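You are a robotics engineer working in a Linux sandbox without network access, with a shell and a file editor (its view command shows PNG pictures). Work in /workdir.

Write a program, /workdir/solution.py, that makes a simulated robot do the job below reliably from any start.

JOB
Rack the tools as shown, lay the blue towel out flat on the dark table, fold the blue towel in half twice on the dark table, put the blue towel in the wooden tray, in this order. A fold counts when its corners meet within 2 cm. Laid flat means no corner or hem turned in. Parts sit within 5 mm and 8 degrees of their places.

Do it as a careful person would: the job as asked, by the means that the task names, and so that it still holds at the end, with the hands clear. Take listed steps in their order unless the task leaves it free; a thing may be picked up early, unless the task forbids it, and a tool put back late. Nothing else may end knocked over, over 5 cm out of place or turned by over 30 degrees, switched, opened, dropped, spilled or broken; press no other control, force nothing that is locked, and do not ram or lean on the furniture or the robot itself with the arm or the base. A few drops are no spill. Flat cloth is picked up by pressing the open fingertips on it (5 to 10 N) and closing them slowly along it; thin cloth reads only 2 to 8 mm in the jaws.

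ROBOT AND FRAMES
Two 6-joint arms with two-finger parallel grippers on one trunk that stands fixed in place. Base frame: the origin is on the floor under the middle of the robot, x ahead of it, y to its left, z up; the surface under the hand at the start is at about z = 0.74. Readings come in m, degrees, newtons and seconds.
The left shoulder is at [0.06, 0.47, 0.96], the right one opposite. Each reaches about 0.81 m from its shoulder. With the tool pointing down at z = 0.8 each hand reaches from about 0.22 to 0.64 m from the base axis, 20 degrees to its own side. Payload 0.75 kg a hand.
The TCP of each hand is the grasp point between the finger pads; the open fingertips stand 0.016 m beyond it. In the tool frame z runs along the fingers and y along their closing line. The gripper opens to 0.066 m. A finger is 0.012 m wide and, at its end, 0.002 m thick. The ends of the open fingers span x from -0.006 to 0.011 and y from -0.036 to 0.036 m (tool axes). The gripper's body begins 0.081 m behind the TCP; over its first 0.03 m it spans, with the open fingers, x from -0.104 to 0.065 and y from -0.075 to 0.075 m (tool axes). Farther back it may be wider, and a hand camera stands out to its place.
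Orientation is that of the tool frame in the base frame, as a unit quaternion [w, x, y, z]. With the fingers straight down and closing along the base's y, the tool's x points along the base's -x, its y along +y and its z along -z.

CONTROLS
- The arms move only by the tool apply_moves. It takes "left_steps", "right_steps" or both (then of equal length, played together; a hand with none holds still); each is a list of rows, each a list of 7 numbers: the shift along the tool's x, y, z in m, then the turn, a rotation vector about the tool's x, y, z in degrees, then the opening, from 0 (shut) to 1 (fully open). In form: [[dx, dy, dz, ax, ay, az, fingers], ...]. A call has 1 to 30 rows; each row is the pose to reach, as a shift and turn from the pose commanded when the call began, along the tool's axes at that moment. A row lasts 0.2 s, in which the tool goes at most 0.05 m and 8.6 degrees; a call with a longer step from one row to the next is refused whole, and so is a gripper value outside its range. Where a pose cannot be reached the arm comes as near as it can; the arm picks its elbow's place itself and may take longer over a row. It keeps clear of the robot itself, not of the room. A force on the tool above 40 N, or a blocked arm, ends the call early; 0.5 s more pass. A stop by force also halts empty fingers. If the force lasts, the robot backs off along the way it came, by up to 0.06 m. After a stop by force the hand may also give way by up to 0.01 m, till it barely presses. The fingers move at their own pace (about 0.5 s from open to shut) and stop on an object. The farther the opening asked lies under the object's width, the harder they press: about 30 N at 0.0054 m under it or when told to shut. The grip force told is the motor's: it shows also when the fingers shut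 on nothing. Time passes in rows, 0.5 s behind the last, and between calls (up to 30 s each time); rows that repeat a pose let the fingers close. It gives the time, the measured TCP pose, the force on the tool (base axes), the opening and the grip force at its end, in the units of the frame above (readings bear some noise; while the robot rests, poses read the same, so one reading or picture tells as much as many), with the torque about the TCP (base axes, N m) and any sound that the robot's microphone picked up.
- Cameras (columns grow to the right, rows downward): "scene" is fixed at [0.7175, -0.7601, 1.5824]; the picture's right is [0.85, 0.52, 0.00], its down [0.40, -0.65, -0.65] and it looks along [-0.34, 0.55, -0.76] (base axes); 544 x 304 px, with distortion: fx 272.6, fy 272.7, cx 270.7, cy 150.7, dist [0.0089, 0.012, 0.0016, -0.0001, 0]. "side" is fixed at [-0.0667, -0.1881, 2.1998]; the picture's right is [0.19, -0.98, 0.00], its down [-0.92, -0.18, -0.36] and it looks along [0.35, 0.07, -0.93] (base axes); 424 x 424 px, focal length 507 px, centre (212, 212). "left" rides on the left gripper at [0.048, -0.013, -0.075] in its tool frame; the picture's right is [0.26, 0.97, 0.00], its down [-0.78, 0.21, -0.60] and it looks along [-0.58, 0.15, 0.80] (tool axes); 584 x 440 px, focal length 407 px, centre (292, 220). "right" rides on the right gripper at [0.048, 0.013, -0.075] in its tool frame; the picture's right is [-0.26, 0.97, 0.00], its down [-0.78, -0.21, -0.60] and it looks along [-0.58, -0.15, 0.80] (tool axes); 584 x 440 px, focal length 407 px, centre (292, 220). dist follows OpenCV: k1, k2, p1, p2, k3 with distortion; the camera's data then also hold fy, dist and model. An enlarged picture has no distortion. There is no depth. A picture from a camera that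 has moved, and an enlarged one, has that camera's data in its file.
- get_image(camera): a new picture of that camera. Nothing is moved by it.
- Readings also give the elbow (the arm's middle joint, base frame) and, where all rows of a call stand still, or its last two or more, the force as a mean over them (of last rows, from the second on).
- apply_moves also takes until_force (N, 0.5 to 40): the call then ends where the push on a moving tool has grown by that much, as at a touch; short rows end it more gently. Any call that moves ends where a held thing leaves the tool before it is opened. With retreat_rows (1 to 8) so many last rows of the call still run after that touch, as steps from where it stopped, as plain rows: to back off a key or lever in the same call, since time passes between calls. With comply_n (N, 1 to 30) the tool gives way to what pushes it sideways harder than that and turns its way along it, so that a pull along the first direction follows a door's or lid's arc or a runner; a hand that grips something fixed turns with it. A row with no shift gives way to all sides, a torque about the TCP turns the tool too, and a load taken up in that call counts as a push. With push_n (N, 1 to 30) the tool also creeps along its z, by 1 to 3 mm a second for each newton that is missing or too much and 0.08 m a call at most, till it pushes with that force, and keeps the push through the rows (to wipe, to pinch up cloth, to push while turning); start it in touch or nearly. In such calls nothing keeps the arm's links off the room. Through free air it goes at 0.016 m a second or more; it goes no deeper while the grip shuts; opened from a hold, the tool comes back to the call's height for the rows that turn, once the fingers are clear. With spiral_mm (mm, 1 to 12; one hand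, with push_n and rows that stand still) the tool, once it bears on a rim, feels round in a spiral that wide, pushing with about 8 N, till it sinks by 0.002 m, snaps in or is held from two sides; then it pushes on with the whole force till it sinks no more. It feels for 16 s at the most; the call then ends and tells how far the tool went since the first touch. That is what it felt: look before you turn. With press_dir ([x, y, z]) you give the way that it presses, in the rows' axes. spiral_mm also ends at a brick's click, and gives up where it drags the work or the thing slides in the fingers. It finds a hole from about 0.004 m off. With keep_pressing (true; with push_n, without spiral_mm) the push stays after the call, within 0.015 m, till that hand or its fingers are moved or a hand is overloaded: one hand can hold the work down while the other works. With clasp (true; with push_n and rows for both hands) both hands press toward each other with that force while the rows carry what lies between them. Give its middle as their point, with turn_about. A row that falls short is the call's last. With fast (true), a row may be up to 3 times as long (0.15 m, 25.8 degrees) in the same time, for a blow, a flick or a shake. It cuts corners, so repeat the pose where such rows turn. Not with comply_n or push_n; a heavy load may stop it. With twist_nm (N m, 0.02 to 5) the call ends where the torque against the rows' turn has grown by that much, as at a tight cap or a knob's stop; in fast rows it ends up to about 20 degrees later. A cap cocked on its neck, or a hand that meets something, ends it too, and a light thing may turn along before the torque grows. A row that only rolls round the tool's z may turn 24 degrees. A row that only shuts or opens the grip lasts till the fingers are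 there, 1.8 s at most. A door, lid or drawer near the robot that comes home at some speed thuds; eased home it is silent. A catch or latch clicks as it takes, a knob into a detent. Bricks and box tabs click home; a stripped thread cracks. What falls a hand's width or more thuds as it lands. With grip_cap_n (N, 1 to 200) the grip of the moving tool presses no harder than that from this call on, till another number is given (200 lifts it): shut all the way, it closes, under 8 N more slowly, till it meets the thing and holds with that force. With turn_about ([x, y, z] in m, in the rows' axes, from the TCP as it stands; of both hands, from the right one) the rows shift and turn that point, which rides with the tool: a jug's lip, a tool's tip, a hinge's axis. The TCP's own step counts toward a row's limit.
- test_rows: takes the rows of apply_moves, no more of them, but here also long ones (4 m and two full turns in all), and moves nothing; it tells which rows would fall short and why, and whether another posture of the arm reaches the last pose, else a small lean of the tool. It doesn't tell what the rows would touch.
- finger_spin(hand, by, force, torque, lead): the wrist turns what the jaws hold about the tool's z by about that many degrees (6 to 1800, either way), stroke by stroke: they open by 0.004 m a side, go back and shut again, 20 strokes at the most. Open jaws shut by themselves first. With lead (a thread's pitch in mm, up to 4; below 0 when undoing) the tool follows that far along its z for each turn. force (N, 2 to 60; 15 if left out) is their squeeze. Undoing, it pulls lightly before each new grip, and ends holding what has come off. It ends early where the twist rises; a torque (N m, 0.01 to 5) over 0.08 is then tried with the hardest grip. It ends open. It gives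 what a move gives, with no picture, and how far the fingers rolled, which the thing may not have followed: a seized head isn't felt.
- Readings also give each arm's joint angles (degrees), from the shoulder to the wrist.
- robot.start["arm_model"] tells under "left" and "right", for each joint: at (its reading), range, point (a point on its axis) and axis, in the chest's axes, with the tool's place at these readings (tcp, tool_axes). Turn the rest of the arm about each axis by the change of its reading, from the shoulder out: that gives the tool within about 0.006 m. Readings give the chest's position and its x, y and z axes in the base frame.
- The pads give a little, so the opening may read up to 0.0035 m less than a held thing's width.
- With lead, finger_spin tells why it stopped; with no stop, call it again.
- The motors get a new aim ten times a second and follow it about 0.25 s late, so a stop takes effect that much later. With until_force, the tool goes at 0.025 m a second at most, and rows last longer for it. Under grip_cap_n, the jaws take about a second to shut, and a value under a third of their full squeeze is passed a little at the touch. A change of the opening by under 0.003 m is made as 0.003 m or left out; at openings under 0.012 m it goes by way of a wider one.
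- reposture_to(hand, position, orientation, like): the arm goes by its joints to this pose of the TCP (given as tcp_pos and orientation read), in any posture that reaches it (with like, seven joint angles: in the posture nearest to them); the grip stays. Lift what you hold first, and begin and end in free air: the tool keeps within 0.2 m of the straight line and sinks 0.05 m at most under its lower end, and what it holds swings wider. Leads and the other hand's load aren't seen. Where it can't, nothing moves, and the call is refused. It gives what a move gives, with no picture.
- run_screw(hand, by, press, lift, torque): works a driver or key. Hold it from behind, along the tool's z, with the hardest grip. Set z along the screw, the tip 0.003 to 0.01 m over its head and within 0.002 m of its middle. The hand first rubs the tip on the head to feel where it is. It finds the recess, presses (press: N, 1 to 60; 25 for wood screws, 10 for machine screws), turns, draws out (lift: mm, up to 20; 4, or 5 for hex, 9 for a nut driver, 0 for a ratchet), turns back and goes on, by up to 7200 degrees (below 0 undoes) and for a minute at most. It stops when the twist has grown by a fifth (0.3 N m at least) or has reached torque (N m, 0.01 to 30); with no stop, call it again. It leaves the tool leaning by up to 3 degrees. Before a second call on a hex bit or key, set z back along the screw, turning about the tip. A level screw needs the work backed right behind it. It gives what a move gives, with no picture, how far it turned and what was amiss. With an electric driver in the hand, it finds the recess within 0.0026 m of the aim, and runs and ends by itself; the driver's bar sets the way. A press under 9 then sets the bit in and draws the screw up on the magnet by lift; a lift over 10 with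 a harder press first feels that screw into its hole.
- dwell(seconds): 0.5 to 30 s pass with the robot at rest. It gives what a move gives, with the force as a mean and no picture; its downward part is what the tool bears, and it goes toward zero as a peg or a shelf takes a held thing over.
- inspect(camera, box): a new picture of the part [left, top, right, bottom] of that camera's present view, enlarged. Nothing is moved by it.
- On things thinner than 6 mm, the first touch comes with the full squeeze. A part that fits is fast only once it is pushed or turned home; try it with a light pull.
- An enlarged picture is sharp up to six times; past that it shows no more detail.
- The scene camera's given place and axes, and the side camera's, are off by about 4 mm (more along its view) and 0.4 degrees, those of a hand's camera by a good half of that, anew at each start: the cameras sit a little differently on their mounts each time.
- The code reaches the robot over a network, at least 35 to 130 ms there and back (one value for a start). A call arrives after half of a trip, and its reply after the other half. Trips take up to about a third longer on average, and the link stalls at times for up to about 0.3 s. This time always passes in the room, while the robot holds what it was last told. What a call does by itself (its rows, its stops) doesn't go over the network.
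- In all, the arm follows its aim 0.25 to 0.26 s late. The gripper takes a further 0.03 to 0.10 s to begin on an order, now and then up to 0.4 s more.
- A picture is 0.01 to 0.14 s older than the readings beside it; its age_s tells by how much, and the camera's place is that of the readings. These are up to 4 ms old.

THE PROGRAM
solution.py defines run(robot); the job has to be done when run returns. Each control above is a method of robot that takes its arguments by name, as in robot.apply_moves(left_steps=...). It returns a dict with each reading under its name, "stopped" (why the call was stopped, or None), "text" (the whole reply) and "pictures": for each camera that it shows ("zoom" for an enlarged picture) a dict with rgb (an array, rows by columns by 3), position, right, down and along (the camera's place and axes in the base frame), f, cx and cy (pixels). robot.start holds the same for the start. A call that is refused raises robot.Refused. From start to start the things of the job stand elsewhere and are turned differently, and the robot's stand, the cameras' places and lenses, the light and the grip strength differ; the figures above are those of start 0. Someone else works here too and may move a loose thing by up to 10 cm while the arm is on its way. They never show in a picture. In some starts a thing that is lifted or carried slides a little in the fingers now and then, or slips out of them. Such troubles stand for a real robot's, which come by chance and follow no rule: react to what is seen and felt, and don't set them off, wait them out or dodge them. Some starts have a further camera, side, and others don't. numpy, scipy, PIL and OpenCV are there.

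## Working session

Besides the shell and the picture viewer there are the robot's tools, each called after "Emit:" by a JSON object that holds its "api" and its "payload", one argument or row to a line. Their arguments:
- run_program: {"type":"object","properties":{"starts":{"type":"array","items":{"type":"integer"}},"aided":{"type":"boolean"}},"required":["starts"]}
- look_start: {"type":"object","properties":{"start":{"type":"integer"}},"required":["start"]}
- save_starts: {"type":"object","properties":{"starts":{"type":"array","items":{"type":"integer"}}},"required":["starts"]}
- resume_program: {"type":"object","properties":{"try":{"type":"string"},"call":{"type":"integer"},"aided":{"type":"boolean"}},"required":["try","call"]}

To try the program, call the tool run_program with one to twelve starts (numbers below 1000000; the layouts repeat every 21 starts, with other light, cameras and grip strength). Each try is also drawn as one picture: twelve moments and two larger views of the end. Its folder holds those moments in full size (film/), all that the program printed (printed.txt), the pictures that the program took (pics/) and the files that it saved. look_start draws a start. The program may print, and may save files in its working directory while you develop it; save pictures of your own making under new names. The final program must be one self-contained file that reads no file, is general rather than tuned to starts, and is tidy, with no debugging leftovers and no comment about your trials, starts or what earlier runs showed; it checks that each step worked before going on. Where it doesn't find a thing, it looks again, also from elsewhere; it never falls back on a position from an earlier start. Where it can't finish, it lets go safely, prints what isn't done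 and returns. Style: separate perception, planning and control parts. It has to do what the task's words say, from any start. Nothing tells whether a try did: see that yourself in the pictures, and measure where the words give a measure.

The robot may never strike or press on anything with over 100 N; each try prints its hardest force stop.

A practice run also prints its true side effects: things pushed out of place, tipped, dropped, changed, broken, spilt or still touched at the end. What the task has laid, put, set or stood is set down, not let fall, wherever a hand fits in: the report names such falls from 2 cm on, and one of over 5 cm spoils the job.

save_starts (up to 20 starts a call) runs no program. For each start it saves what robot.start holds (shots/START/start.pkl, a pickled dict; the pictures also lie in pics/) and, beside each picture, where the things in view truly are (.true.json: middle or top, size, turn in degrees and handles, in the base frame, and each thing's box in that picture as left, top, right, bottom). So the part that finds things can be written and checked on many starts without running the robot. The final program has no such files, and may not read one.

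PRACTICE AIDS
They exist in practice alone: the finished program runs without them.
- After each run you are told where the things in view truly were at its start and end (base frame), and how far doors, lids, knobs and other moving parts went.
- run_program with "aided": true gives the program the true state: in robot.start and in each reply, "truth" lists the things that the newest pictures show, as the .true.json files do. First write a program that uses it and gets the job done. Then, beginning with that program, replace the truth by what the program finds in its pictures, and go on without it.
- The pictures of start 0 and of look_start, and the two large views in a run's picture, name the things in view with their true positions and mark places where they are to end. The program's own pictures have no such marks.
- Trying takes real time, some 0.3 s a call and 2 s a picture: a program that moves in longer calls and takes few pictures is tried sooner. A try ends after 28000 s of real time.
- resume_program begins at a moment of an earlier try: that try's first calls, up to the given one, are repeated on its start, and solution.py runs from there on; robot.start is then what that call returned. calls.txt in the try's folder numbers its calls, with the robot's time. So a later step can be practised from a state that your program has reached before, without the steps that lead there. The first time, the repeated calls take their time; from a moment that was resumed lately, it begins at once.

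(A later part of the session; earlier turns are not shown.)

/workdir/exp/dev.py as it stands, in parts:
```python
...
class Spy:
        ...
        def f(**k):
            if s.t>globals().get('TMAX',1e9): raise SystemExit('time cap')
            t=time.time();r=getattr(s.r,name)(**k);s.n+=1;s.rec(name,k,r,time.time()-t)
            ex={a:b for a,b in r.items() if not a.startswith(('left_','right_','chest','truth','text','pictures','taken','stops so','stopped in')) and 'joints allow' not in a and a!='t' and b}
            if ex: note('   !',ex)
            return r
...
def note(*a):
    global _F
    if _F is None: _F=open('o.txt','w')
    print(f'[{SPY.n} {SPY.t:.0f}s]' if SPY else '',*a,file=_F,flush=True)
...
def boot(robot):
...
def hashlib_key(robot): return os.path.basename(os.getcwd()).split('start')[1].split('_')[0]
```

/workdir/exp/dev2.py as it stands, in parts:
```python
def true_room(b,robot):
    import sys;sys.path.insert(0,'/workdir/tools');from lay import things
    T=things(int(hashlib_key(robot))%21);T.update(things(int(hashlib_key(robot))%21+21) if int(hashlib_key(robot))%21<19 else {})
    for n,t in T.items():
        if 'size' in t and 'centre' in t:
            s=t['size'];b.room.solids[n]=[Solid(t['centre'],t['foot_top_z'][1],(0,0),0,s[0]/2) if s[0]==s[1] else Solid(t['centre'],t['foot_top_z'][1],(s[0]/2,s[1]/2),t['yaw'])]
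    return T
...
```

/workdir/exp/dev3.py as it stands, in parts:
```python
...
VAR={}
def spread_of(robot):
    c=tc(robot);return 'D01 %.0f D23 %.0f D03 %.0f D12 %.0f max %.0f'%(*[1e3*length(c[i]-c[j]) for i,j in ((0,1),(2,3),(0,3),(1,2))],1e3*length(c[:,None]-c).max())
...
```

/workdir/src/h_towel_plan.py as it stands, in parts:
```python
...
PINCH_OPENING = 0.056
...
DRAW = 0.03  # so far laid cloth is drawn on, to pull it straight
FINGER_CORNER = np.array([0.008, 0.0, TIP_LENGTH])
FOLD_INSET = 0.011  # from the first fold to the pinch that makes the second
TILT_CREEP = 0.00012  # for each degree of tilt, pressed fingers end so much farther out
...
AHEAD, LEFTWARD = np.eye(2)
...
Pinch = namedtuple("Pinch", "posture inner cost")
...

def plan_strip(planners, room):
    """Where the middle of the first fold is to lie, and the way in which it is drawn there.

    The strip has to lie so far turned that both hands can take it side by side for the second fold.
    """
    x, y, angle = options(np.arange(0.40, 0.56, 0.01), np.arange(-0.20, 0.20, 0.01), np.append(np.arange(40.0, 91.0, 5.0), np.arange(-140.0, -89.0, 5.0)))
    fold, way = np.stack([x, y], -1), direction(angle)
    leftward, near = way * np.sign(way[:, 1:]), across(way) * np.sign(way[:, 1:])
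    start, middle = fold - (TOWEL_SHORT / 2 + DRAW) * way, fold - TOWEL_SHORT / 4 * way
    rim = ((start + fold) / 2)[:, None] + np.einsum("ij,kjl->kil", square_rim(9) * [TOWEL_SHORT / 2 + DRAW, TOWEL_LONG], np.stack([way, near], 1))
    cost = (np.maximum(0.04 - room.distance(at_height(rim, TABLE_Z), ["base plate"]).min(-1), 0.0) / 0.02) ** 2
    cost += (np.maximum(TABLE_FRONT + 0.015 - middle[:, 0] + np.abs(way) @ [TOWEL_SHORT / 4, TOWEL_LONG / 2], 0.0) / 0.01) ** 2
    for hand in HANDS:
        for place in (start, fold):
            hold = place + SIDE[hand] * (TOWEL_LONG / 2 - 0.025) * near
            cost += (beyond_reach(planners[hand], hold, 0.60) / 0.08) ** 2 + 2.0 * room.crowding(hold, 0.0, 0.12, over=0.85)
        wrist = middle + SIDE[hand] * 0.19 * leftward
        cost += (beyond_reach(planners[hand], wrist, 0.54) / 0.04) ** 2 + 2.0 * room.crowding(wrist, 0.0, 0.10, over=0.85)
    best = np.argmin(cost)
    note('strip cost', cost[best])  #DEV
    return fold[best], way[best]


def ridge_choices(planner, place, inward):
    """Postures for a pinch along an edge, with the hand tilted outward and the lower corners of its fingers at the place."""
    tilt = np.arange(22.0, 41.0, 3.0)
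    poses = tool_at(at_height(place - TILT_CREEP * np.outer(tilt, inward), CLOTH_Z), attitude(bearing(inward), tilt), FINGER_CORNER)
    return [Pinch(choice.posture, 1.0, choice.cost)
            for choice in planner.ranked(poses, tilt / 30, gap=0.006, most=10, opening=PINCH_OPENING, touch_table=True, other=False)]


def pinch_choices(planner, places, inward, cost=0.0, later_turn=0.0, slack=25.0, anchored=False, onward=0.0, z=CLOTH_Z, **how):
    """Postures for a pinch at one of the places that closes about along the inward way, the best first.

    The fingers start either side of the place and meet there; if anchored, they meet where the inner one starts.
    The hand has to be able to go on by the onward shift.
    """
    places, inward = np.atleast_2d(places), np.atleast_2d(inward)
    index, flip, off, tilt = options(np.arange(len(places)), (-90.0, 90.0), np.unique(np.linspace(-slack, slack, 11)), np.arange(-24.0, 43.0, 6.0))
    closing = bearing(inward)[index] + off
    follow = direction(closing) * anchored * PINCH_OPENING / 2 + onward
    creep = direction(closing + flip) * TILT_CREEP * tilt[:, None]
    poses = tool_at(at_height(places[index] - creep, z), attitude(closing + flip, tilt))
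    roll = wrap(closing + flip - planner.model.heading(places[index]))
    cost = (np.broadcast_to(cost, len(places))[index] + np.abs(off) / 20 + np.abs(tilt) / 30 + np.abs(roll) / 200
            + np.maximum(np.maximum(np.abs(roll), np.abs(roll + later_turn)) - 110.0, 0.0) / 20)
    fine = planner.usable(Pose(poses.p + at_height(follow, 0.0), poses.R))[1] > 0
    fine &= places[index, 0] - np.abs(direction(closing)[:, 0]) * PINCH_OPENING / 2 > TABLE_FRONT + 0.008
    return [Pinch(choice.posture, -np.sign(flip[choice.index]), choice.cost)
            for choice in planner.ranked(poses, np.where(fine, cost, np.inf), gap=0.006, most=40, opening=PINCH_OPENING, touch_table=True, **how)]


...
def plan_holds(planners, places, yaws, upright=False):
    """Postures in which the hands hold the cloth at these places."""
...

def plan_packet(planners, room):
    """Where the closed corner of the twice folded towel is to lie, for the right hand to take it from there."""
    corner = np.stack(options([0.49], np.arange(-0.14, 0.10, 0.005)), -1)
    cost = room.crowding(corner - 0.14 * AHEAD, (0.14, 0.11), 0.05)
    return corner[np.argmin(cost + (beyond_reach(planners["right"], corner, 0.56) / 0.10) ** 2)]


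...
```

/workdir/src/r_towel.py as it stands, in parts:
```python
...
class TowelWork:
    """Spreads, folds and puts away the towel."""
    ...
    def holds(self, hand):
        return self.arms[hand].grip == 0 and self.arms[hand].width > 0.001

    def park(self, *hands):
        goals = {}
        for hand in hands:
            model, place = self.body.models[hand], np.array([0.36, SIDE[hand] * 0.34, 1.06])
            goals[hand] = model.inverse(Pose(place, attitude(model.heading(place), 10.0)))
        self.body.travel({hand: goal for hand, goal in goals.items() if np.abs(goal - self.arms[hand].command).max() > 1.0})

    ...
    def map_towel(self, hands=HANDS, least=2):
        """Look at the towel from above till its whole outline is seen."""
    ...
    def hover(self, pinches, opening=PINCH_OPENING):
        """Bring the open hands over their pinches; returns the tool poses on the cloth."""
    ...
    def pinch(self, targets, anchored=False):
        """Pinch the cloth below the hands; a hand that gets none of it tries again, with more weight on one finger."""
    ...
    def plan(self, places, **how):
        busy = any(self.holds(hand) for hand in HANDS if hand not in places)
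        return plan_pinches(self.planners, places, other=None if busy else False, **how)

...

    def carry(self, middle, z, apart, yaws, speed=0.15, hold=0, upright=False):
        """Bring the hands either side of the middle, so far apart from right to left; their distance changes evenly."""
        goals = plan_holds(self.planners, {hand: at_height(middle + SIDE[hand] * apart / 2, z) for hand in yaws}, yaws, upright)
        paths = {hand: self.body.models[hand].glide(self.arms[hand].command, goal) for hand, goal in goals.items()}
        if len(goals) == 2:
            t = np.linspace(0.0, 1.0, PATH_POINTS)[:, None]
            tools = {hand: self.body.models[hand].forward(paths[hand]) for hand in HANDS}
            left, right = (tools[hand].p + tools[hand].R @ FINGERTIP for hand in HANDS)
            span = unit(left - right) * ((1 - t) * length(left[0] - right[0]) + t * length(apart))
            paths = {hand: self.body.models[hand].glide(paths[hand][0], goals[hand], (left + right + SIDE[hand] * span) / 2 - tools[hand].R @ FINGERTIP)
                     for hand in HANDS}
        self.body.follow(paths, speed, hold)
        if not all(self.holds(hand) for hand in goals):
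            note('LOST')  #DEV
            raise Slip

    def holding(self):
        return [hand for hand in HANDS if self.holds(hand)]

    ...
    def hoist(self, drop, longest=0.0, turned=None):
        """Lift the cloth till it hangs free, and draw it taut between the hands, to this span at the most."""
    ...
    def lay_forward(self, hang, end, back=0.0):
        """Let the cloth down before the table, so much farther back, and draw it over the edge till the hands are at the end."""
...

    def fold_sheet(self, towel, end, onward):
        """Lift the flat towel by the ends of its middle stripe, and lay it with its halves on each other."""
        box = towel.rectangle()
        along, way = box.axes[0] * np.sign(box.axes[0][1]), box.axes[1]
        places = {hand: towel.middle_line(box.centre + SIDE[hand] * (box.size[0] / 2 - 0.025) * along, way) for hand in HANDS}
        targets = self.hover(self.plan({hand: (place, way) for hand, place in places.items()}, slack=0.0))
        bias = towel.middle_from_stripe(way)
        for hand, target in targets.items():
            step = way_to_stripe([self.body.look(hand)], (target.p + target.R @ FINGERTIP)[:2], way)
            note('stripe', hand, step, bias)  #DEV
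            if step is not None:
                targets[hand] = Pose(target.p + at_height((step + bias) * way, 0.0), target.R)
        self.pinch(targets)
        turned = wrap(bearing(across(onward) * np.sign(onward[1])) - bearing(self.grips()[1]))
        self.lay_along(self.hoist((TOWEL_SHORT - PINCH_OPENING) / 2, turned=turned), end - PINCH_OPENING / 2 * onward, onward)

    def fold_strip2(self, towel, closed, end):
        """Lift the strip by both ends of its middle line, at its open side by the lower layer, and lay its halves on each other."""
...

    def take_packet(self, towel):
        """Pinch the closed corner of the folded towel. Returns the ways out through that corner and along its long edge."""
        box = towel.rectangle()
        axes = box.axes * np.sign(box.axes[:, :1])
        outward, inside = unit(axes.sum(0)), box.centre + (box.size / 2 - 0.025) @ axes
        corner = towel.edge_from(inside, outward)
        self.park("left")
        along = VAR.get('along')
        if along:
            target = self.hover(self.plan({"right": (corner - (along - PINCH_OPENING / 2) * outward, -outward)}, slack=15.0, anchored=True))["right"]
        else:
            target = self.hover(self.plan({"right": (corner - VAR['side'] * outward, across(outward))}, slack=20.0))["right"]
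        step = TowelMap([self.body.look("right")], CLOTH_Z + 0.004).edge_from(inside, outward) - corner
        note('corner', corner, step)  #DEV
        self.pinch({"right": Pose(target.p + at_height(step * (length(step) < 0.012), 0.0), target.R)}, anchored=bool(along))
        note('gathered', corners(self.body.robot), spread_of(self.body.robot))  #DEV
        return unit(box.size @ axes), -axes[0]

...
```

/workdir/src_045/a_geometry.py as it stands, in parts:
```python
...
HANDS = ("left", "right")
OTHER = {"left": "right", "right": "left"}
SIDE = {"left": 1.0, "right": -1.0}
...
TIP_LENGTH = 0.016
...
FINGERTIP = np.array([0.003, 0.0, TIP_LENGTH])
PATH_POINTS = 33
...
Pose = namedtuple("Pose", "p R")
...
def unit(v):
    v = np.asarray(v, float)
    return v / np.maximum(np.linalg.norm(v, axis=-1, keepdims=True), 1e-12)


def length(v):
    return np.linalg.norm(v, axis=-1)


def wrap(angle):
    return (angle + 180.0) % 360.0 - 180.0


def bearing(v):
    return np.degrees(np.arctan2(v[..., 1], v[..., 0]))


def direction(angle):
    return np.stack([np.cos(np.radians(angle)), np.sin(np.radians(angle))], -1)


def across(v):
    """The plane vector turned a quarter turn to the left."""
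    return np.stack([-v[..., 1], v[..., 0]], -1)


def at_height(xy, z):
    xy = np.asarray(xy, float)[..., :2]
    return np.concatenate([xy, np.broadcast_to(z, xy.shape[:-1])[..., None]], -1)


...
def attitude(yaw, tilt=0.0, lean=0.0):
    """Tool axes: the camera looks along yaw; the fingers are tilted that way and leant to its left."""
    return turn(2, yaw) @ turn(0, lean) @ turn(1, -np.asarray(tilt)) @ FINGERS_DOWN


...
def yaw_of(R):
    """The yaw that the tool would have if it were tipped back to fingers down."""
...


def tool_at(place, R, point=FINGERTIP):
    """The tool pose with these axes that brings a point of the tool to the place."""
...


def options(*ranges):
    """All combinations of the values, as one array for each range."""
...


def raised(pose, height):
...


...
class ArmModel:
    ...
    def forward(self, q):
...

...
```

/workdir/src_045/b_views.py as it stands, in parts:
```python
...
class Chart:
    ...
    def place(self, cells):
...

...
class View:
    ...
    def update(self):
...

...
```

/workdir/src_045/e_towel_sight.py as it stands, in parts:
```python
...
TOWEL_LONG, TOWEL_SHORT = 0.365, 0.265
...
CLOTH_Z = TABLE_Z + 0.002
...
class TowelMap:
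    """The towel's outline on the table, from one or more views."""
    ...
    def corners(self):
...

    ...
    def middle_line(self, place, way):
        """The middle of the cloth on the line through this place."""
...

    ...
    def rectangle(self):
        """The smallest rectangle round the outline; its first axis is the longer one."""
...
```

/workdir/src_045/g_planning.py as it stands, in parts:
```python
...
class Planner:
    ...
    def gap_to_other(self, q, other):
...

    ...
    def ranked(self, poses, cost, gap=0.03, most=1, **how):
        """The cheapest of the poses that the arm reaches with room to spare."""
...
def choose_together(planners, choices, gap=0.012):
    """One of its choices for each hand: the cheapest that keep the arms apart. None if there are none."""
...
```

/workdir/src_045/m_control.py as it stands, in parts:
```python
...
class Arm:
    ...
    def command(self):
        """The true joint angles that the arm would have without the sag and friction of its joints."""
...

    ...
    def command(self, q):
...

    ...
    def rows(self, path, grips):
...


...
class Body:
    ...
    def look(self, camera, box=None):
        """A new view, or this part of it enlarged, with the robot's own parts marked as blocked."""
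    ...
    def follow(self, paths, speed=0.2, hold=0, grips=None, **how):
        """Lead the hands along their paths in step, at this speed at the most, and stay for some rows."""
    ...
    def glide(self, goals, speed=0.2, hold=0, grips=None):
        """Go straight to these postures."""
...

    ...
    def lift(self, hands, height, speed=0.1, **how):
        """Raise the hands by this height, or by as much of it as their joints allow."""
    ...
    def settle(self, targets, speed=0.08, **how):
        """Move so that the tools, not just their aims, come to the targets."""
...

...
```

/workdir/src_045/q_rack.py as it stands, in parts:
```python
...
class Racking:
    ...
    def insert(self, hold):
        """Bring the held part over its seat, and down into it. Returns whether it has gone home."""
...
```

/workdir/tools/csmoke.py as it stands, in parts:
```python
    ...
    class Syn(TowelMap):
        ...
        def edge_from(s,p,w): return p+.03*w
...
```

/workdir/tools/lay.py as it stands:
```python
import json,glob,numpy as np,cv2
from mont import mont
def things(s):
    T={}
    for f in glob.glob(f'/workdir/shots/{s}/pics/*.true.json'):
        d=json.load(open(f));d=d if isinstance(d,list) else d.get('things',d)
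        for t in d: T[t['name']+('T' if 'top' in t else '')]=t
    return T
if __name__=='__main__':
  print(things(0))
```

View /workdir/view/a.png

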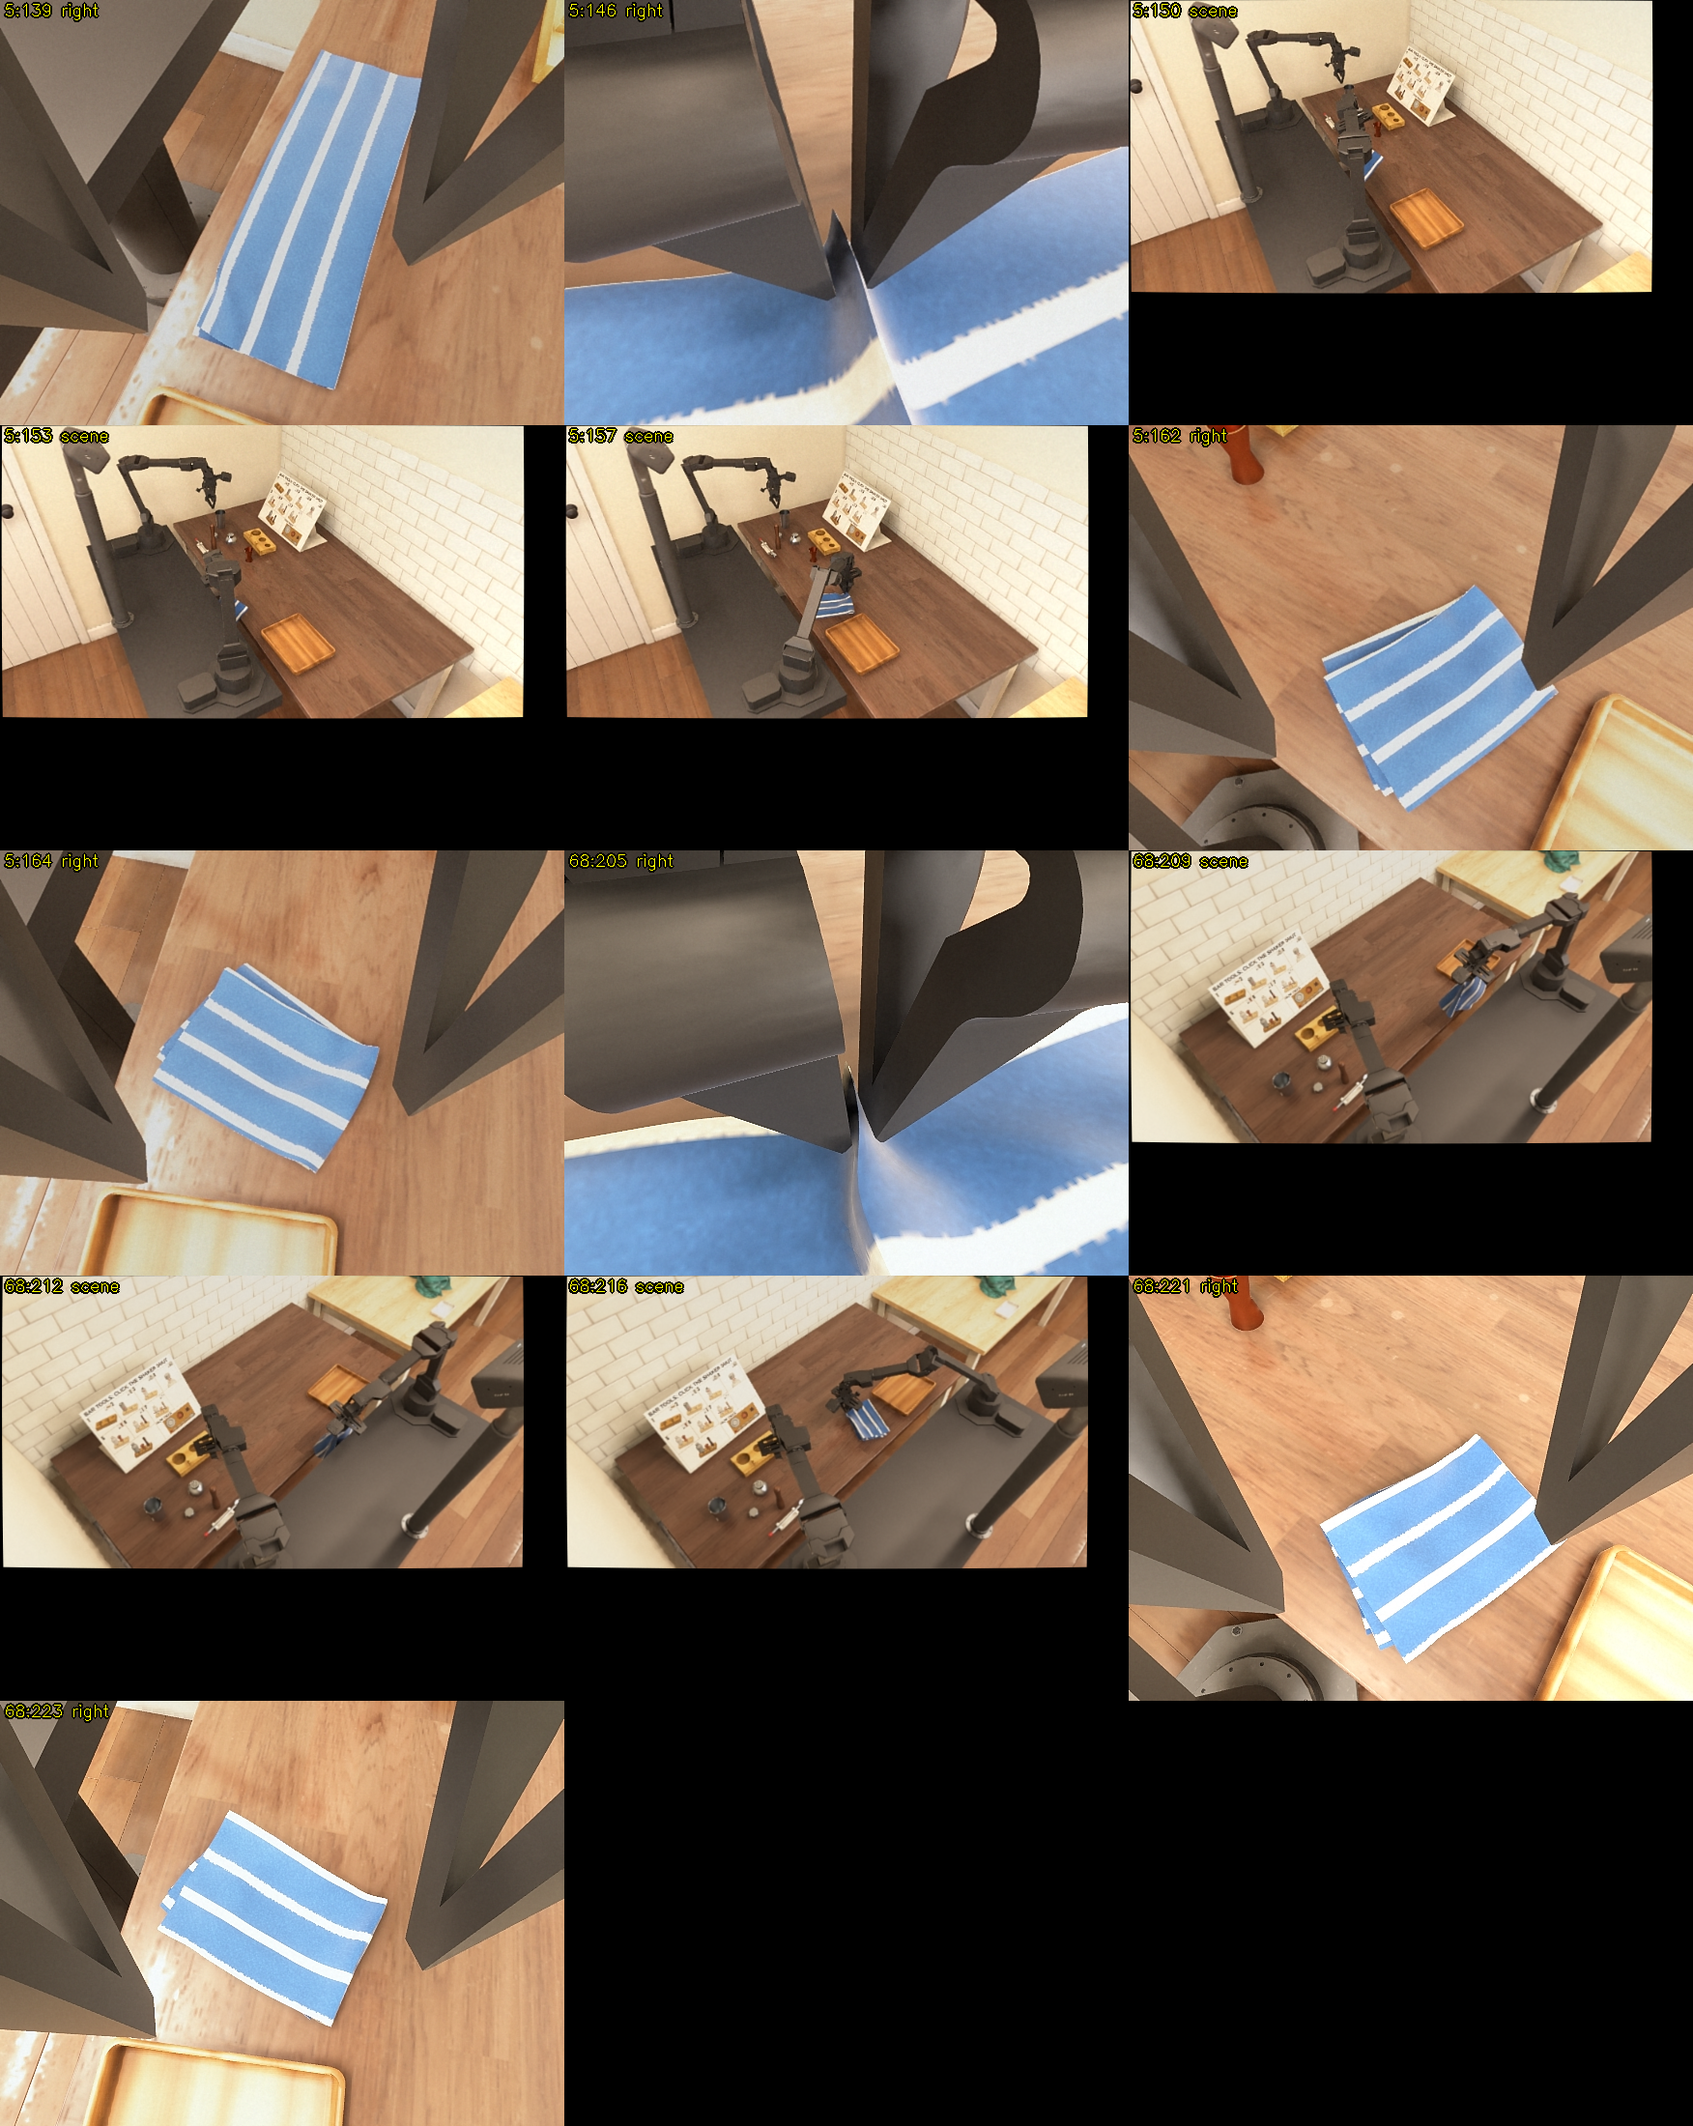

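```bash
cd /workdir; grep -n "def fold_sheet" -A18 src_045/r_towel.py; cat exp/cl8.py; cat tools/csmoke.py; python3 - <<'E'
import sys;sys.path.insert(0,'/workdir/tools')
from lay import things
for l in range(21):
    T=things(l);T.update(things(l+21) if l<19 else {})
    print(l,*['%s %s %s'%(n[:8],[round(x,2) for x in T[n]['centre'][:2]],round(T[n]['yaw'])) for n in ('wooden tray','tool stand','spoon rest') if n in T])
E
```

```text
345:    def fold_sheet(self, towel, y):
346-        """Lift the flat towel by the ends of its middle stripe, and lay it with its halves on each other."""
347-        box = towel.rectangle()
348-        along, way = box.axes[0] * np.sign(box.axes[0][1]), box.axes[1]
349-        places = {hand: towel.middle_line(box.centre + SIDE[hand] * (box.size[0] / 2 - 0.025) * along, way) for hand in HANDS}
350-        targets = self.hover(self.plan({hand: (place, way) for hand, place in places.items()}, slack=0.0))
351-        bias = towel.middle_from_stripe(way)
352-        for hand, target in targets.items():
353-            step = way_to_stripe([self.body.look(hand)], (target.p + target.R @ FINGERTIP)[:2], way)
354-            note('stripe', hand, step, bias)  #DEV
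355-            if step is not None:
356-                targets[hand] = Pose(target.p + at_height((step + bias) * way, 0.0), target.R)
357-        self.pinch(targets)
358-        hang = self.hoist((TOWEL_SHORT - PINCH_OPENING) / 2)
359-        self.lay_forward(hang, np.array([TABLE_FRONT + 0.045 + hang.drop, y]))
360-
361-    def fold_strip(self, towel, end):
362-        """Lift the strip by the middle of its fold, so that its halves hang together, and lay it with that point at the end."""
363-        box = towel.rectangle()
TMAX=430
def main(robot):
    b,_=boot(robot);T=true_room(b,robot);W=TowelWork(b,np.array(T['blue towel']['centre'][:2]));v=variant()
    if int(hashlib_key(robot))%21==14: remove(b,T,'shaker cap',np.array([.5,.52]))
    centre=plan_spot(b.planners,b.room);note('spot',centre);m=W.spread(centre)
    globals()["TMAX"]=max(robot.t+170,520);note('FLAT');v=variant()
    VAR.update([dict(along=.025),dict(side=.013),dict(along=.038)][v%3]);note(VAR)
    W.fold_sheet(m,centre[1]);W.place=centre-[.05,0];m=W.map_towel();note('FOLD1',spread_of(robot))
    c=plan_packet(b.planners,b.room);W.fold_strip(m,c);W.place=c-[.11,0];m=W.map_towel();note('FOLD2',spread_of(robot))
    while robot.t<400 and length(tc(robot)[:,None]-tc(robot)).max()<.03:
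        o,_=W.take_packet(m);W.lay_forward(W.hoist(PACKET_DROP,turned=-bearing(o)),c,.015);m=W.map_towel();note('AGAIN',spread_of(robot))
    t=tray_of(T);W.into_tray(m,t);W.place=t.centre;W.map_towel(['right']);note('TRAY',spread_of(robot))
import sys,os,time,traceback
from fake import Fake
from lay import things
import numpy as np
src=open('/workdir/solution.py').read()
for n in map(int,sys.argv[1:]) if len(sys.argv)>1 else range(21):
    d=f'/tmp/smoke_start{n}';os.makedirs(d,exist_ok=True);os.chdir(d)
    g={'__name__':'sol'};exec(compile(src,'solution.py','exec'),g);globals().update({k:v for k,v in g.items() if k not in ('__name__','sys','os','src','n')})
    g['VAR'].update(along=.025,inset=.007,back=.024);g['TowelMap0']=g['TowelMap'];g['corners']=g['spread_of']=lambda r:'';g['way_to_stripe']=lambda *a:None
    class Syn(TowelMap):
        def __init__(s,c,size,ang):
            s.chart=chart=Chart((0.20,-0.90),(1.0,0.55),0.0015);P=chart.places();s.ax=turn(2,ang)[:2,:2].T;L=(P-c)@s.ax.T;s.views=[]
            s.mask=(np.abs(L)<np.array(size)/2).all(-1)&(P[...,0]>.258);s.seen=np.ones(chart.shape,bool);s.whiteness=((L[...,1]%.044)<.01)*1.*s.mask
            s.area=s.mask.sum()*chart.step**2;s.found=True;s.outline=chart.place(max(cv2.findContours(s.mask.astype(np.uint8),cv2.RETR_EXTERNAL,cv2.CHAIN_APPROX_NONE)[0],key=len)[:,0,::-1]);s.centre=P[s.mask].mean(0)
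        def stripes_near(s,p): return s.ax[0]
    class Blind:
        def __init__(s,*a): pass
        def edge_from(s,p,w): return p+.03*w
    g['TowelMap']=Blind
    F=Fake(n);b=Body(F);T=things(n%21);T.update(things(n%21+21) if n%21<19 else {});X=Things(b);b.room.wall_y=T['dark tableT']['top'][1]+.74
    for k in ('stand','tray','leaflet'):
        t=T.get(NAMES[k])
        if t and 'yaw' in t: X.put(k,Pose(at_height(t['centre'],TABLE_Z),turn(2,t['yaw'])))
    for k in PARTS: X.put(k,seat_of(k,X.poses))
    if 'spoon rest' in T: t=T['spoon rest'];b.room.solids['spoon rest']=[Solid(t['centre'],TABLE_Z+REST_TOP,(.05,.016),t['yaw'])]
    W=TowelWork(b,None);c=plan_spot(b.planners,b.room);pk=plan_packet(b.planners,b.room);e,w=plan_strip(b.planners,b.room);out=[n,e.round(2),round(bearing(w)),open('o.txt').read().split()[-1][:4],c.round(3),'crowd %.2f'%b.room.crowding(c[None],np.array([.1325,.1825]),.02)[0],pk.round(2)];S=(.365,.265)
    def far():
        m=Syn(c,S,90);H=[h for h in m.hems_from_corners() if h.ends[0].place[0]>c[0]];m.hems_from_corners=lambda:H;m.hems_on_outline=lambda:[];return W.lay_by_hem(m,c)
    def wing(sg):
        m=Syn(c,S,90);a=np.array([.31,c[1]-sg*.07]);e=np.array([.52,c[1]+sg*.2]);w=unit(e-a);i=across(w)*-sg
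        m.hems_from_corners=lambda:[Hem([Corner(a,unit(w+i),w,.5),Corner(e,unit(-w*.5-sg*LEFTWARD),-w,2.)],length(e-a))];m.hems_on_outline=lambda:[];return W.lay_by_hem(m,c)
    def dbl():
        tip,way=plan_lane(b.planners,b.room);W.trailing_corner=lambda t,w:Corner(tip+.01*way,way,way,.5);W.lay_doubled(Syn(np.array(T['blue towel']['centre'][:2]),(.17,.14),20),c)
    def tray(sg): W.into_tray(Syn(pk-[.113,0],(.19,.14),36*sg),tray_of(T))
    for name,f in (('dbl',dbl),('w+',lambda:wing(1)),('w-',lambda:wing(-1)),('near',lambda:W.lay_by_hem(Syn(c,S,90),c)),('far',far),('pull',lambda:W.pull_in(Syn(c-[.11,0],S,90),c)),('f1',lambda:W.fold_sheet(Syn(c,S,90),e,w)),
                   ('f2',lambda:W.fold_strip2(Syn(e-.068*w,(.37,.136),bearing(w)+90),w,np.array([.45,c[1]]))),('t+',lambda:tray(1)),('t-',lambda:tray(-1))):
        t=F.t
        if os.environ.get('ONLY') and name not in os.environ['ONLY'].split(): continue
        try: W.park(*HANDS);r=f();out.append('%s %.0f%s'%(name,F.t-t,' FALSE' if r is False else ''))
        except Exception as ex:
            out.append('%s %r@%s'%(name,ex,[x.name for x in traceback.extract_tb(ex.__traceback__)][-3:]));b.set_grips(dict.fromkeys(HANDS,.06))
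            if not isinstance(ex,(Slip,Trouble)): traceback.print_exc()
    print(*out,[l.split()[1] for l in open('o.txt') if l.startswith(' way')],flush=True)
0 wooden t [0.37, -0.47] -88 tool sta [0.55, 0.27] 87 spoon re [0.3, 0.27] -87
1 wooden t [0.38, -0.36] -92 tool sta [0.6, 0.24] -95 spoon re [0.41, 0.37] -69
2 wooden t [0.38, -0.46] -86 tool sta [0.59, 0.25] -113 spoon re [0.3, 0.25] -93
3 wooden t [0.37, -0.27] -91 tool sta [0.59, 0.39] 63 spoon re [0.29, 0.31] -95
4 wooden t [0.37, -0.27] -90 tool sta [0.58, 0.44] 70 spoon re [0.29, 0.32] -90
5 wooden t [0.39, -0.38] -87 tool sta [0.6, 0.32] -91 spoon re [0.3, 0.42] -87
6 wooden t [0.38, -0.31] -94 tool sta [0.55, 0.45] -37 spoon re [0.29, 0.35] -83
7 wooden t [0.38, -0.4] -94 tool sta [0.59, 0.23] 106 spoon re [0.29, 0.32] -90
8 wooden t [0.39, -0.34] -87 tool sta [0.57, 0.45] -131 spoon re [0.29, 0.29] -87
9 wooden t [0.38, -0.48] -86 tool sta [0.59, 0.22] -107 spoon re [0.29, 0.21] -82
10 wooden t [0.38, -0.35] -92 tool sta [0.62, 0.33] -84 spoon re [0.28, 0.4] -85
11 wooden t [0.38, -0.43] -91 tool sta [0.63, 0.26] -86 spoon re [0.3, 0.14] -79
12 wooden t [0.38, -0.45] -91 tool sta [0.63, 0.19] -93
13 wooden t [0.39, -0.44] -93 tool sta [0.58, 0.11] -58 spoon re [0.33, 0.18] -97
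14 wooden t [0.37, -0.24] -88 tool sta [0.61, 0.4] 94 spoon re [0.28, 0.38] -90
15 wooden t [0.38, -0.33] -87 tool sta [0.57, 0.32] -88 spoon re [0.3, 0.32] -83
16 wooden t [0.37, -0.46] -92 tool sta [0.6, 0.26] -97 spoon re [0.32, 0.2] -76
17 wooden t [0.38, -0.36] -95 tool sta [0.59, 0.33] 95 spoon re [0.34, 0.37] -75
18 wooden t [0.39, -0.36] -90 tool sta [0.56, 0.44] -72 spoon re [0.32, 0.27] -82
19 wooden t [0.38, -0.49] -88 tool sta [0.61, 0.3] -82 spoon re [0.34, 0.25] -100
20 wooden t [0.38, -0.37] -93 tool sta [0.57, 0.35] -171 spoon re [0.3, 0.33] -95
```

```bash
cd /workdir; cp -r src src_046; python3 - <<'E'
import re
p='src/r_towel.py';s=open(p).read()
a=s.index('        turned = wrap(bearing(across(onward)');b=s.index('    def take_packet')
s=s[:a]+'''        self.lay_forward(self.hoist((TOWEL_SHORT - PINCH_OPENING) / 2), fold - PINCH_OPENING / 2 * AHEAD)

    def fold_strip(self, towel, fold):
        """Lift the strip by both ends of its middle line, and lay it with its halves on each other.

        Only a pinch at the closed side gets both layers. It raises a ridge across the strip, which the other hand then takes.
        """
        box = towel.rectangle()
        way, outward = box.axes[0], box.axes[1] * np.sign(box.axes[1][0])
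        inside = [towel.middle_line(box.centre + side * (box.size[1] / 2 - 0.03) * outward, way) for side in (1.0, -1.0)]
        closed, opened = towel.edge_from(inside[0], outward), towel.edge_from(inside[1], -outward)
        far, found = plan_ridge(self.planners, closed - FOLD_INSET * outward, opened + VAR['inset'] * outward)
        targets, near = self.hover(found), OTHER[far]
        step = TowelMap([self.body.look(far)], CLOTH_Z + 0.002).edge_from(inside[0], outward) - closed
        note('edge', far, closed, opened, step, [round(np.degrees(np.arccos(-t.R[2, 2]))) for t in targets.values()])  #DEV
        self.body.look(near)  #DEV
        self.pinch({far: Pose(targets[far].p + at_height(step * (length(step) < 0.008), 0.0), targets[far].R)})
        self.body.look(near)  #DEV
        note('gathered', corners(self.body.robot), spread_of(self.body.robot))  #DEV
        self.body.lift([far], VAR['tent'], 0.05)
        self.body.look(near)  #DEV
        note('tent', corners(self.body.robot), spread_of(self.body.robot))  #DEV
        self.pinch({near: targets[near]})
        note('gathered', corners(self.body.robot), spread_of(self.body.robot))  #DEV
        self.lay_forward(self.hoist((TOWEL_LONG - PINCH_OPENING) / 2, VAR['span']), fold - PINCH_OPENING / 2 * AHEAD)

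'''+s[b:]
s=s.replace('def fold_sheet(self, towel, end, onward):','def fold_sheet(self, towel, fold):')
open(p,'w').write(s)
p='src/h_towel_plan.py';s=open(p).read()
a=s.index('def plan_strip');b=s.index('def pinch_choices')
s=s[:a]+'''def ridge_choices(planner, place, along):
    """Postures for a pinch that raises a ridge along this way, with the lower corners of the fingers at the place."""
    yaw, tilt = options(bearing(along) + np.array([0.0, 180.0]), np.arange(-45.0, 46.0, 3.0))
    poses = tool_at(at_height(place - TILT_CREEP * tilt[:, None] * direction(yaw), CLOTH_Z), attitude(yaw, tilt))
    poses = Pose(poses.p - poses.R[..., 0] * FINGER_HALF_WIDTH * np.clip(tilt / 4, -1.0, 1.0)[:, None], poses.R)
    return [Pinch(choice.posture, 1.0, choice.cost)
            for choice in planner.ranked(poses, (tilt / 30) ** 2, gap=0.006, most=40, opening=PINCH_OPENING, touch_table=True, other=False)]


def plan_ridge(planners, far_place, near_place):
    """Which hand is to pinch at the far place, and a Pinch for each hand (or None)."""
    along = unit(far_place - near_place)
    plans = [(far, choose_together(planners, {far: ridge_choices(planners[far], far_place, along),
                                              OTHER[far]: ridge_choices(planners[OTHER[far]], near_place, along)})) for far in HANDS]
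    return min(plans, key=lambda plan: sum(pinch.cost for pinch in plan[1].values()) if plan[1] else np.inf)


'''+s[b:]
s=s.replace('FINGER_CORNER = np.array([0.008, 0.0, TIP_LENGTH])','FINGER_HALF_WIDTH = 0.005').replace('FOLD_INSET = 0.011','FOLD_INSET = 0.008')
open(p,'w').write(s)
p='tools/csmoke.py';s=open(p).read()
s=s.replace("inset=.007,back=.024","inset=.018,tent=.03,span=0.").replace("e,w=plan_strip(b.planners,b.room);out=[n,e.round(2),round(bearing(w)),open('o.txt').read().split()[-1][:4],","e=np.array([.445,c[1]]);out=[n,")
s=s.replace("W.fold_sheet(Syn(c,S,90),e,w)","W.fold_sheet(Syn(c,S,90),e)").replace("W.fold_strip2(Syn(e-.068*w,(.37,.136),bearing(w)+90),w,np.array([.45,c[1]]))","W.fold_strip(Syn(e-.068*AHEAD,(.37,.136),90),np.array([.48,c[1]]))")
s=s.replace("    W=TowelWork(b,None)","""    GAP=[1];play0=b.play
    def play(rows,*a,**k):
        GAP[0]=min(GAP[0],b.planners['left'].gap_to_other(*[rows.get(h,b.arms[h].command[None]) for h in HANDS]).min());return play0(rows,*a,**k)
    b.play=play
    W=TowelWork(b,None)""").replace("try: W.park(*HANDS);r=f();out.append('%s %.0f%s'%(name,F.t-t,","try: W.park(*HANDS);GAP[0]=1;r=f();out.append('%s %.0f gap %.0f%s'%(name,F.t-t,GAP[0]*1e3,")
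open(p,'w').write(s)
E
cat > exp/f5.py <<'E'
TMAX=1e9
def main(robot):
    b,_=boot(robot);T=true_room(b,robot);W=TowelWork(b,np.array([.41,-.03]))
    if int(hashlib_key(robot))%21==14: b.room.solids.pop('shaker cap')
    VAR.update(inset=.018,tent=.03,span=0.)
    e=np.array([.445,-.05])
    m=W.map_towel();W.fold_sheet(m,e);W.place=e-.066*AHEAD;m=W.map_towel();note('FOLD1',spread_of(robot))
    W.fold_strip(m,np.array([.485,-.05]));W.place=np.array([.39,-.05]);m=W.map_towel();note('FOLD2',spread_of(robot))
E
tools/build.sh exp/f5.py; cd tools; ONLY="f1 f2" python3 csmoke.py
```

```text
0 [ 0.415 -0.09 ] crowd 0.00 [ 0.49 -0.14] f1 29 gap 68 f2 45 gap -10 []
1 [ 0.415 -0.055] crowd 1.38 [ 0.49 -0.08] f1 29 gap 70 f2 45 gap -10 []
2 [ 0.415 -0.09 ] crowd 0.00 [ 0.49 -0.14] f1 29 gap 68 f2 45 gap -10 []
3 [0.415 0.055] crowd 0.19 [0.49 0.01] f1 30 gap 68 f2 45 gap -10 []
4 [0.415 0.06 ] crowd 0.00 [0.49 0.  ] f1 29 gap 68 f2 45 gap -10 []
5 [ 0.415 -0.03 ] crowd 0.00 [ 0.49 -0.09] f1 29 gap 69 f2 45 gap -10 []
6 [0.415 0.05 ] crowd 0.00 [ 0.49 -0.03] f1 29 gap 70 f2 45 gap -10 []
7 [ 0.415 -0.055] crowd 0.00 [ 0.49 -0.1 ] f1 30 gap 70 f2 45 gap -10 []
8 [0.415 0.015] crowd 0.00 [ 0.49 -0.05] f1 29 gap 69 f2 44 gap -9 []
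9 [ 0.415 -0.115] crowd 0.00 [ 0.49 -0.14] f1 30 gap 67 f2 Slip()@['<lambda>', 'fold_strip', 'hover'] []
10 [0.415 0.005] crowd 0.00 [ 0.49 -0.06] f1 29 gap 70 f2 44 gap -9 []
11 [ 0.415 -0.11 ] crowd 0.15 [ 0.49 -0.14] f1 29 gap 67 f2 Slip()@['<lambda>', 'fold_strip', 'hover'] []
12 [ 0.415 -0.015] crowd 0.00 [ 0.49 -0.14] f1 29 gap 69 f2 44 gap -9 []
13 [ 0.415 -0.105] crowd 0.58 [ 0.49 -0.14] f1 29 gap 67 f2 Slip()@['<lambda>', 'fold_strip', 'hover'] []
14 [0.415 0.1  ] crowd 0.00 [0.49 0.03] f1 29 gap 67 f2 Slip()@['<lambda>', 'fold_strip', 'hover'] []
15 [0.415 0.005] crowd 0.00 [ 0.49 -0.04] f1 29 gap 70 f2 44 gap -9 []
16 [ 0.415 -0.095] crowd 0.00 [ 0.49 -0.14] f1 30 gap 68 f2 Slip()@['<lambda>', 'fold_strip', 'hover'] []
17 [ 0.415 -0.005] crowd 0.00 [ 0.49 -0.07] f1 29 gap 69 f2 44 gap -9 []
18 [ 0.415 -0.01 ] crowd 0.00 [ 0.49 -0.08] f1 29 gap 70 f2 44 gap -9 []
19 [ 0.415 -0.075] crowd 0.00 [ 0.49 -0.14] f1 29 gap 68 f2 45 gap -10 []
20 [0.415 0.01 ] crowd 0.00 [ 0.49 -0.08] f1 29 gap 69 f2 44 gap -9 []
```

```bash
cd /workdir; python3 - <<'E'
p='src/r_towel.py';s=open(p).read()
a=s.index('    def carry(');b=s.index('    def holding(')
s=s[:a]+'''    def carry(self, middle, z, apart, yaws, speed=0.15, hold=0, upright=False):
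        """Bring the hands either side of the middle, so far apart from right to left."""
        goals = plan_holds(self.planners, {hand: at_height(middle + SIDE[hand] * apart / 2, z) for hand in yaws}, yaws, upright)
        self.body.follow(carrying_paths(self.planners, {hand: self.arms[hand].command for hand in goals}, goals), speed, hold)
        if not all(self.holds(hand) for hand in goals):
            note('LOST')  #DEV
            raise Slip

'''+s[b:]
open(p,'w').write(s)
p='src/h_towel_plan.py';s=open(p).read()
a=s.index('def plan_packet')
s=s[:a]+'''def carrying_paths(planners, starts, goals, splits=2):
    """Paths for the hands that hold the cloth. The distance between two hands changes evenly, and the arms keep apart."""
    models = {hand: planners[hand].model for hand in goals}
    paths = {hand: models[hand].glide(starts[hand], goal) for hand, goal in goals.items()}
    if len(goals) == 1:
        return paths
    t, half = np.linspace(0.0, 1.0, PATH_POINTS)[:, None], PATH_POINTS // 2
    tools = {hand: models[hand].forward(paths[hand]) for hand in HANDS}
    left, right = (tools[hand].p + tools[hand].R @ FINGERTIP for hand in HANDS)
    span = unit(left - right) * ((1 - t) * length(left[0] - right[0]) + t * length(left[-1] - right[-1]))
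    tips = {hand: (left + right + SIDE[hand] * span) / 2 for hand in HANDS}
    paths = {hand: models[hand].glide(starts[hand], goals[hand], tips[hand] - tools[hand].R @ FINGERTIP) for hand in HANDS}
    gaps = planners["left"].gap_to_other(paths["left"], paths["right"])
    if not splits or gaps.min() > min(gaps[0], 0.006) - 0.002:
        return paths
    halfway = plan_holds(planners, {hand: tips[hand][half] for hand in HANDS}, {hand: yaw_of(tools[hand].R[half]) for hand in HANDS})
    first, second = (carrying_paths(planners, *ends, splits - 1) for ends in ((starts, halfway), (halfway, goals)))
    return {hand: np.concatenate([first[hand], second[hand][1:]])[::2] for hand in HANDS}


'''+s[a:]
open(p,'w').write(s)
E
tools/build.sh exp/f5.py; cd tools; ONLY="f2" python3 csmoke.py 0 3 5 8 12
```

```text
0 [ 0.415 -0.09 ] crowd 0.00 [ 0.49 -0.14] f2 46 gap -10 []
3 [0.415 0.055] crowd 0.19 [0.49 0.01] f2 46 gap -10 []
5 [ 0.415 -0.03 ] crowd 0.00 [ 0.49 -0.09] f2 45 gap -10 []
8 [0.415 0.015] crowd 0.00 [ 0.49 -0.05] f2 44 gap -9 []
12 [ 0.415 -0.015] crowd 0.00 [ 0.49 -0.14] f2 44 gap -9 []
```

```bash
cd /workdir/tools; sed -i 's/^        GAP\[0\]=min(GAP\[0\],\(.*\));return play0/        gp=\1;GAP[0]=min(GAP[0],gp)\n        if gp<.008 and os.environ.get("V"): print(round(gp,3),[x.name for x in traceback.extract_stack()][-6:-1])\n        return play0/' csmoke.py; V=1 ONLY="f2" python3 csmoke.py 5; cat /tmp/smoke_start5/o.txt | cut -c1-200
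```

```text
-0.0 ['fold_strip', 'pinch', 'settle', 'shift', 'follow']
-0.007 ['pinch', 'close_on_cloth', 'settle', 'shift', 'follow']
-0.009 ['pinch', 'close_on_cloth', 'settle', 'shift', 'follow']
-0.009 ['fold_strip', 'pinch', 'close_on_cloth', 'press', 'set_grips']
-0.01 ['<lambda>', 'fold_strip', 'pinch', 'close_on_cloth', 'work_fingers']
-0.01 ['<lambda>', 'fold_strip', 'pinch', 'close_on_cloth', 'set_grips']
-0.01 ['<lambda>', 'fold_strip', 'pinch', 'close_on_cloth', 'set_grips']
-0.009 ['<lambda>', 'fold_strip', 'lift', 'shift', 'follow']
0.001 ['fold_strip', 'pinch', 'settle', 'shift', 'follow']
0.001 ['pinch', 'close_on_cloth', 'settle', 'shift', 'follow']
-0.006 ['pinch', 'close_on_cloth', 'settle', 'shift', 'follow']
-0.006 ['fold_strip', 'pinch', 'close_on_cloth', 'press', 'set_grips']
-0.007 ['<lambda>', 'fold_strip', 'pinch', 'close_on_cloth', 'work_fingers']
-0.007 ['<lambda>', 'fold_strip', 'pinch', 'close_on_cloth', 'set_grips']
-0.007 ['<lambda>', 'fold_strip', 'pinch', 'close_on_cloth', 'set_grips']
-0.003 ['<lambda>', 'fold_strip', 'hoist', 'carry', 'follow']
0.006 ['fold_strip', 'lay_forward', 'bring', 'carry', 'follow']
-0.004 ['fold_strip', 'lay_forward', 'bring', 'carry', 'follow']
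5 [ 0.415 -0.03 ] crowd 0.00 [ 0.49 -0.09] f2 45 gap -10 []
 edge right [ 0.4452 -0.03  ] [ 0.3088 -0.03  ] [-0.0007  0.    ] [27, 0]
 pressed [ 0.    -0.    -0.001] right pos [439.5 -30.  757. ] lag [-0. -0.  3.] F [0 0 0] w 0.056 0
 pinched right 4.0/0
 gathered  
 tent  
 pressed [-0.    -0.    -0.001] left pos [323.5 -30.  758.9] lag [-0. -0.  3.] F [0 0 0] w 0.056 0
 pinched left 4.0/0
 gathered  
 hung 
 dipped 
 down  [array([452.,  24.]), array([452., -84.])]
```

```bash
cd /workdir; python3 - <<'E'
p='src/h_towel_plan.py';s=open(p).read()
s=s.replace("near_place, along)})) for far in HANDS]","near_place, along)}, 0.02)) for far in HANDS]")
open(p,'w').write(s)
p='src/r_towel.py';s=open(p).read()
s=s.replace("""        self.body.look(near)  #DEV
        self.pinch({far""","""        self.body.settle({hand: raised(t, 0.03) for hand, t in targets.items()})
        self.body.look(near)  #DEV
        self.pinch({far""")
open(p,'w').write(s)
E
tools/build.sh exp/f5.py; cd tools; V=1 ONLY="f2" python3 csmoke.py 5 0 3; head -1 /tmp/smoke_start5/o.txt
```

```text
0.008 ['<lambda>', 'fold_strip', 'pinch', 'close_on_cloth', 'work_fingers']
0.008 ['<lambda>', 'fold_strip', 'pinch', 'close_on_cloth', 'set_grips']
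0.008 ['<lambda>', 'fold_strip', 'pinch', 'close_on_cloth', 'set_grips']
0.008 ['<lambda>', 'fold_strip', 'pinch', 'close_on_cloth', 'work_fingers']
0.008 ['<lambda>', 'fold_strip', 'pinch', 'close_on_cloth', 'set_grips']
0.008 ['<lambda>', 'fold_strip', 'pinch', 'close_on_cloth', 'set_grips']
0.007 ['fold_strip', 'lay_forward', 'bring', 'carry', 'follow']
-0.001 ['fold_strip', 'lay_forward', 'bring', 'carry', 'follow']
5 [ 0.415 -0.03 ] crowd 0.00 [ 0.49 -0.09] f2 44 gap -1 []
-0.0 ['fold_strip', 'lay_forward', 'bring', 'carry', 'follow']
0 [ 0.415 -0.09 ] crowd 0.00 [ 0.49 -0.14] f2 45 gap -0 []
0.008 ['<lambda>', 'fold_strip', 'pinch', 'close_on_cloth', 'work_fingers']
0.008 ['<lambda>', 'fold_strip', 'pinch', 'close_on_cloth', 'set_grips']
0.008 ['<lambda>', 'fold_strip', 'pinch', 'close_on_cloth', 'set_grips']
0.005 ['fold_strip', 'lay_forward', 'bring', 'carry', 'follow']
0.0 ['fold_strip', 'lay_forward', 'bring', 'carry', 'follow']
3 [0.415 0.055] crowd 0.19 [0.49 0.01] f2 44 gap 0 []
 edge right [ 0.4452 -0.03  ] [ 0.3088 -0.03  ] [-0.0007  0.    ] [33, 3]
```

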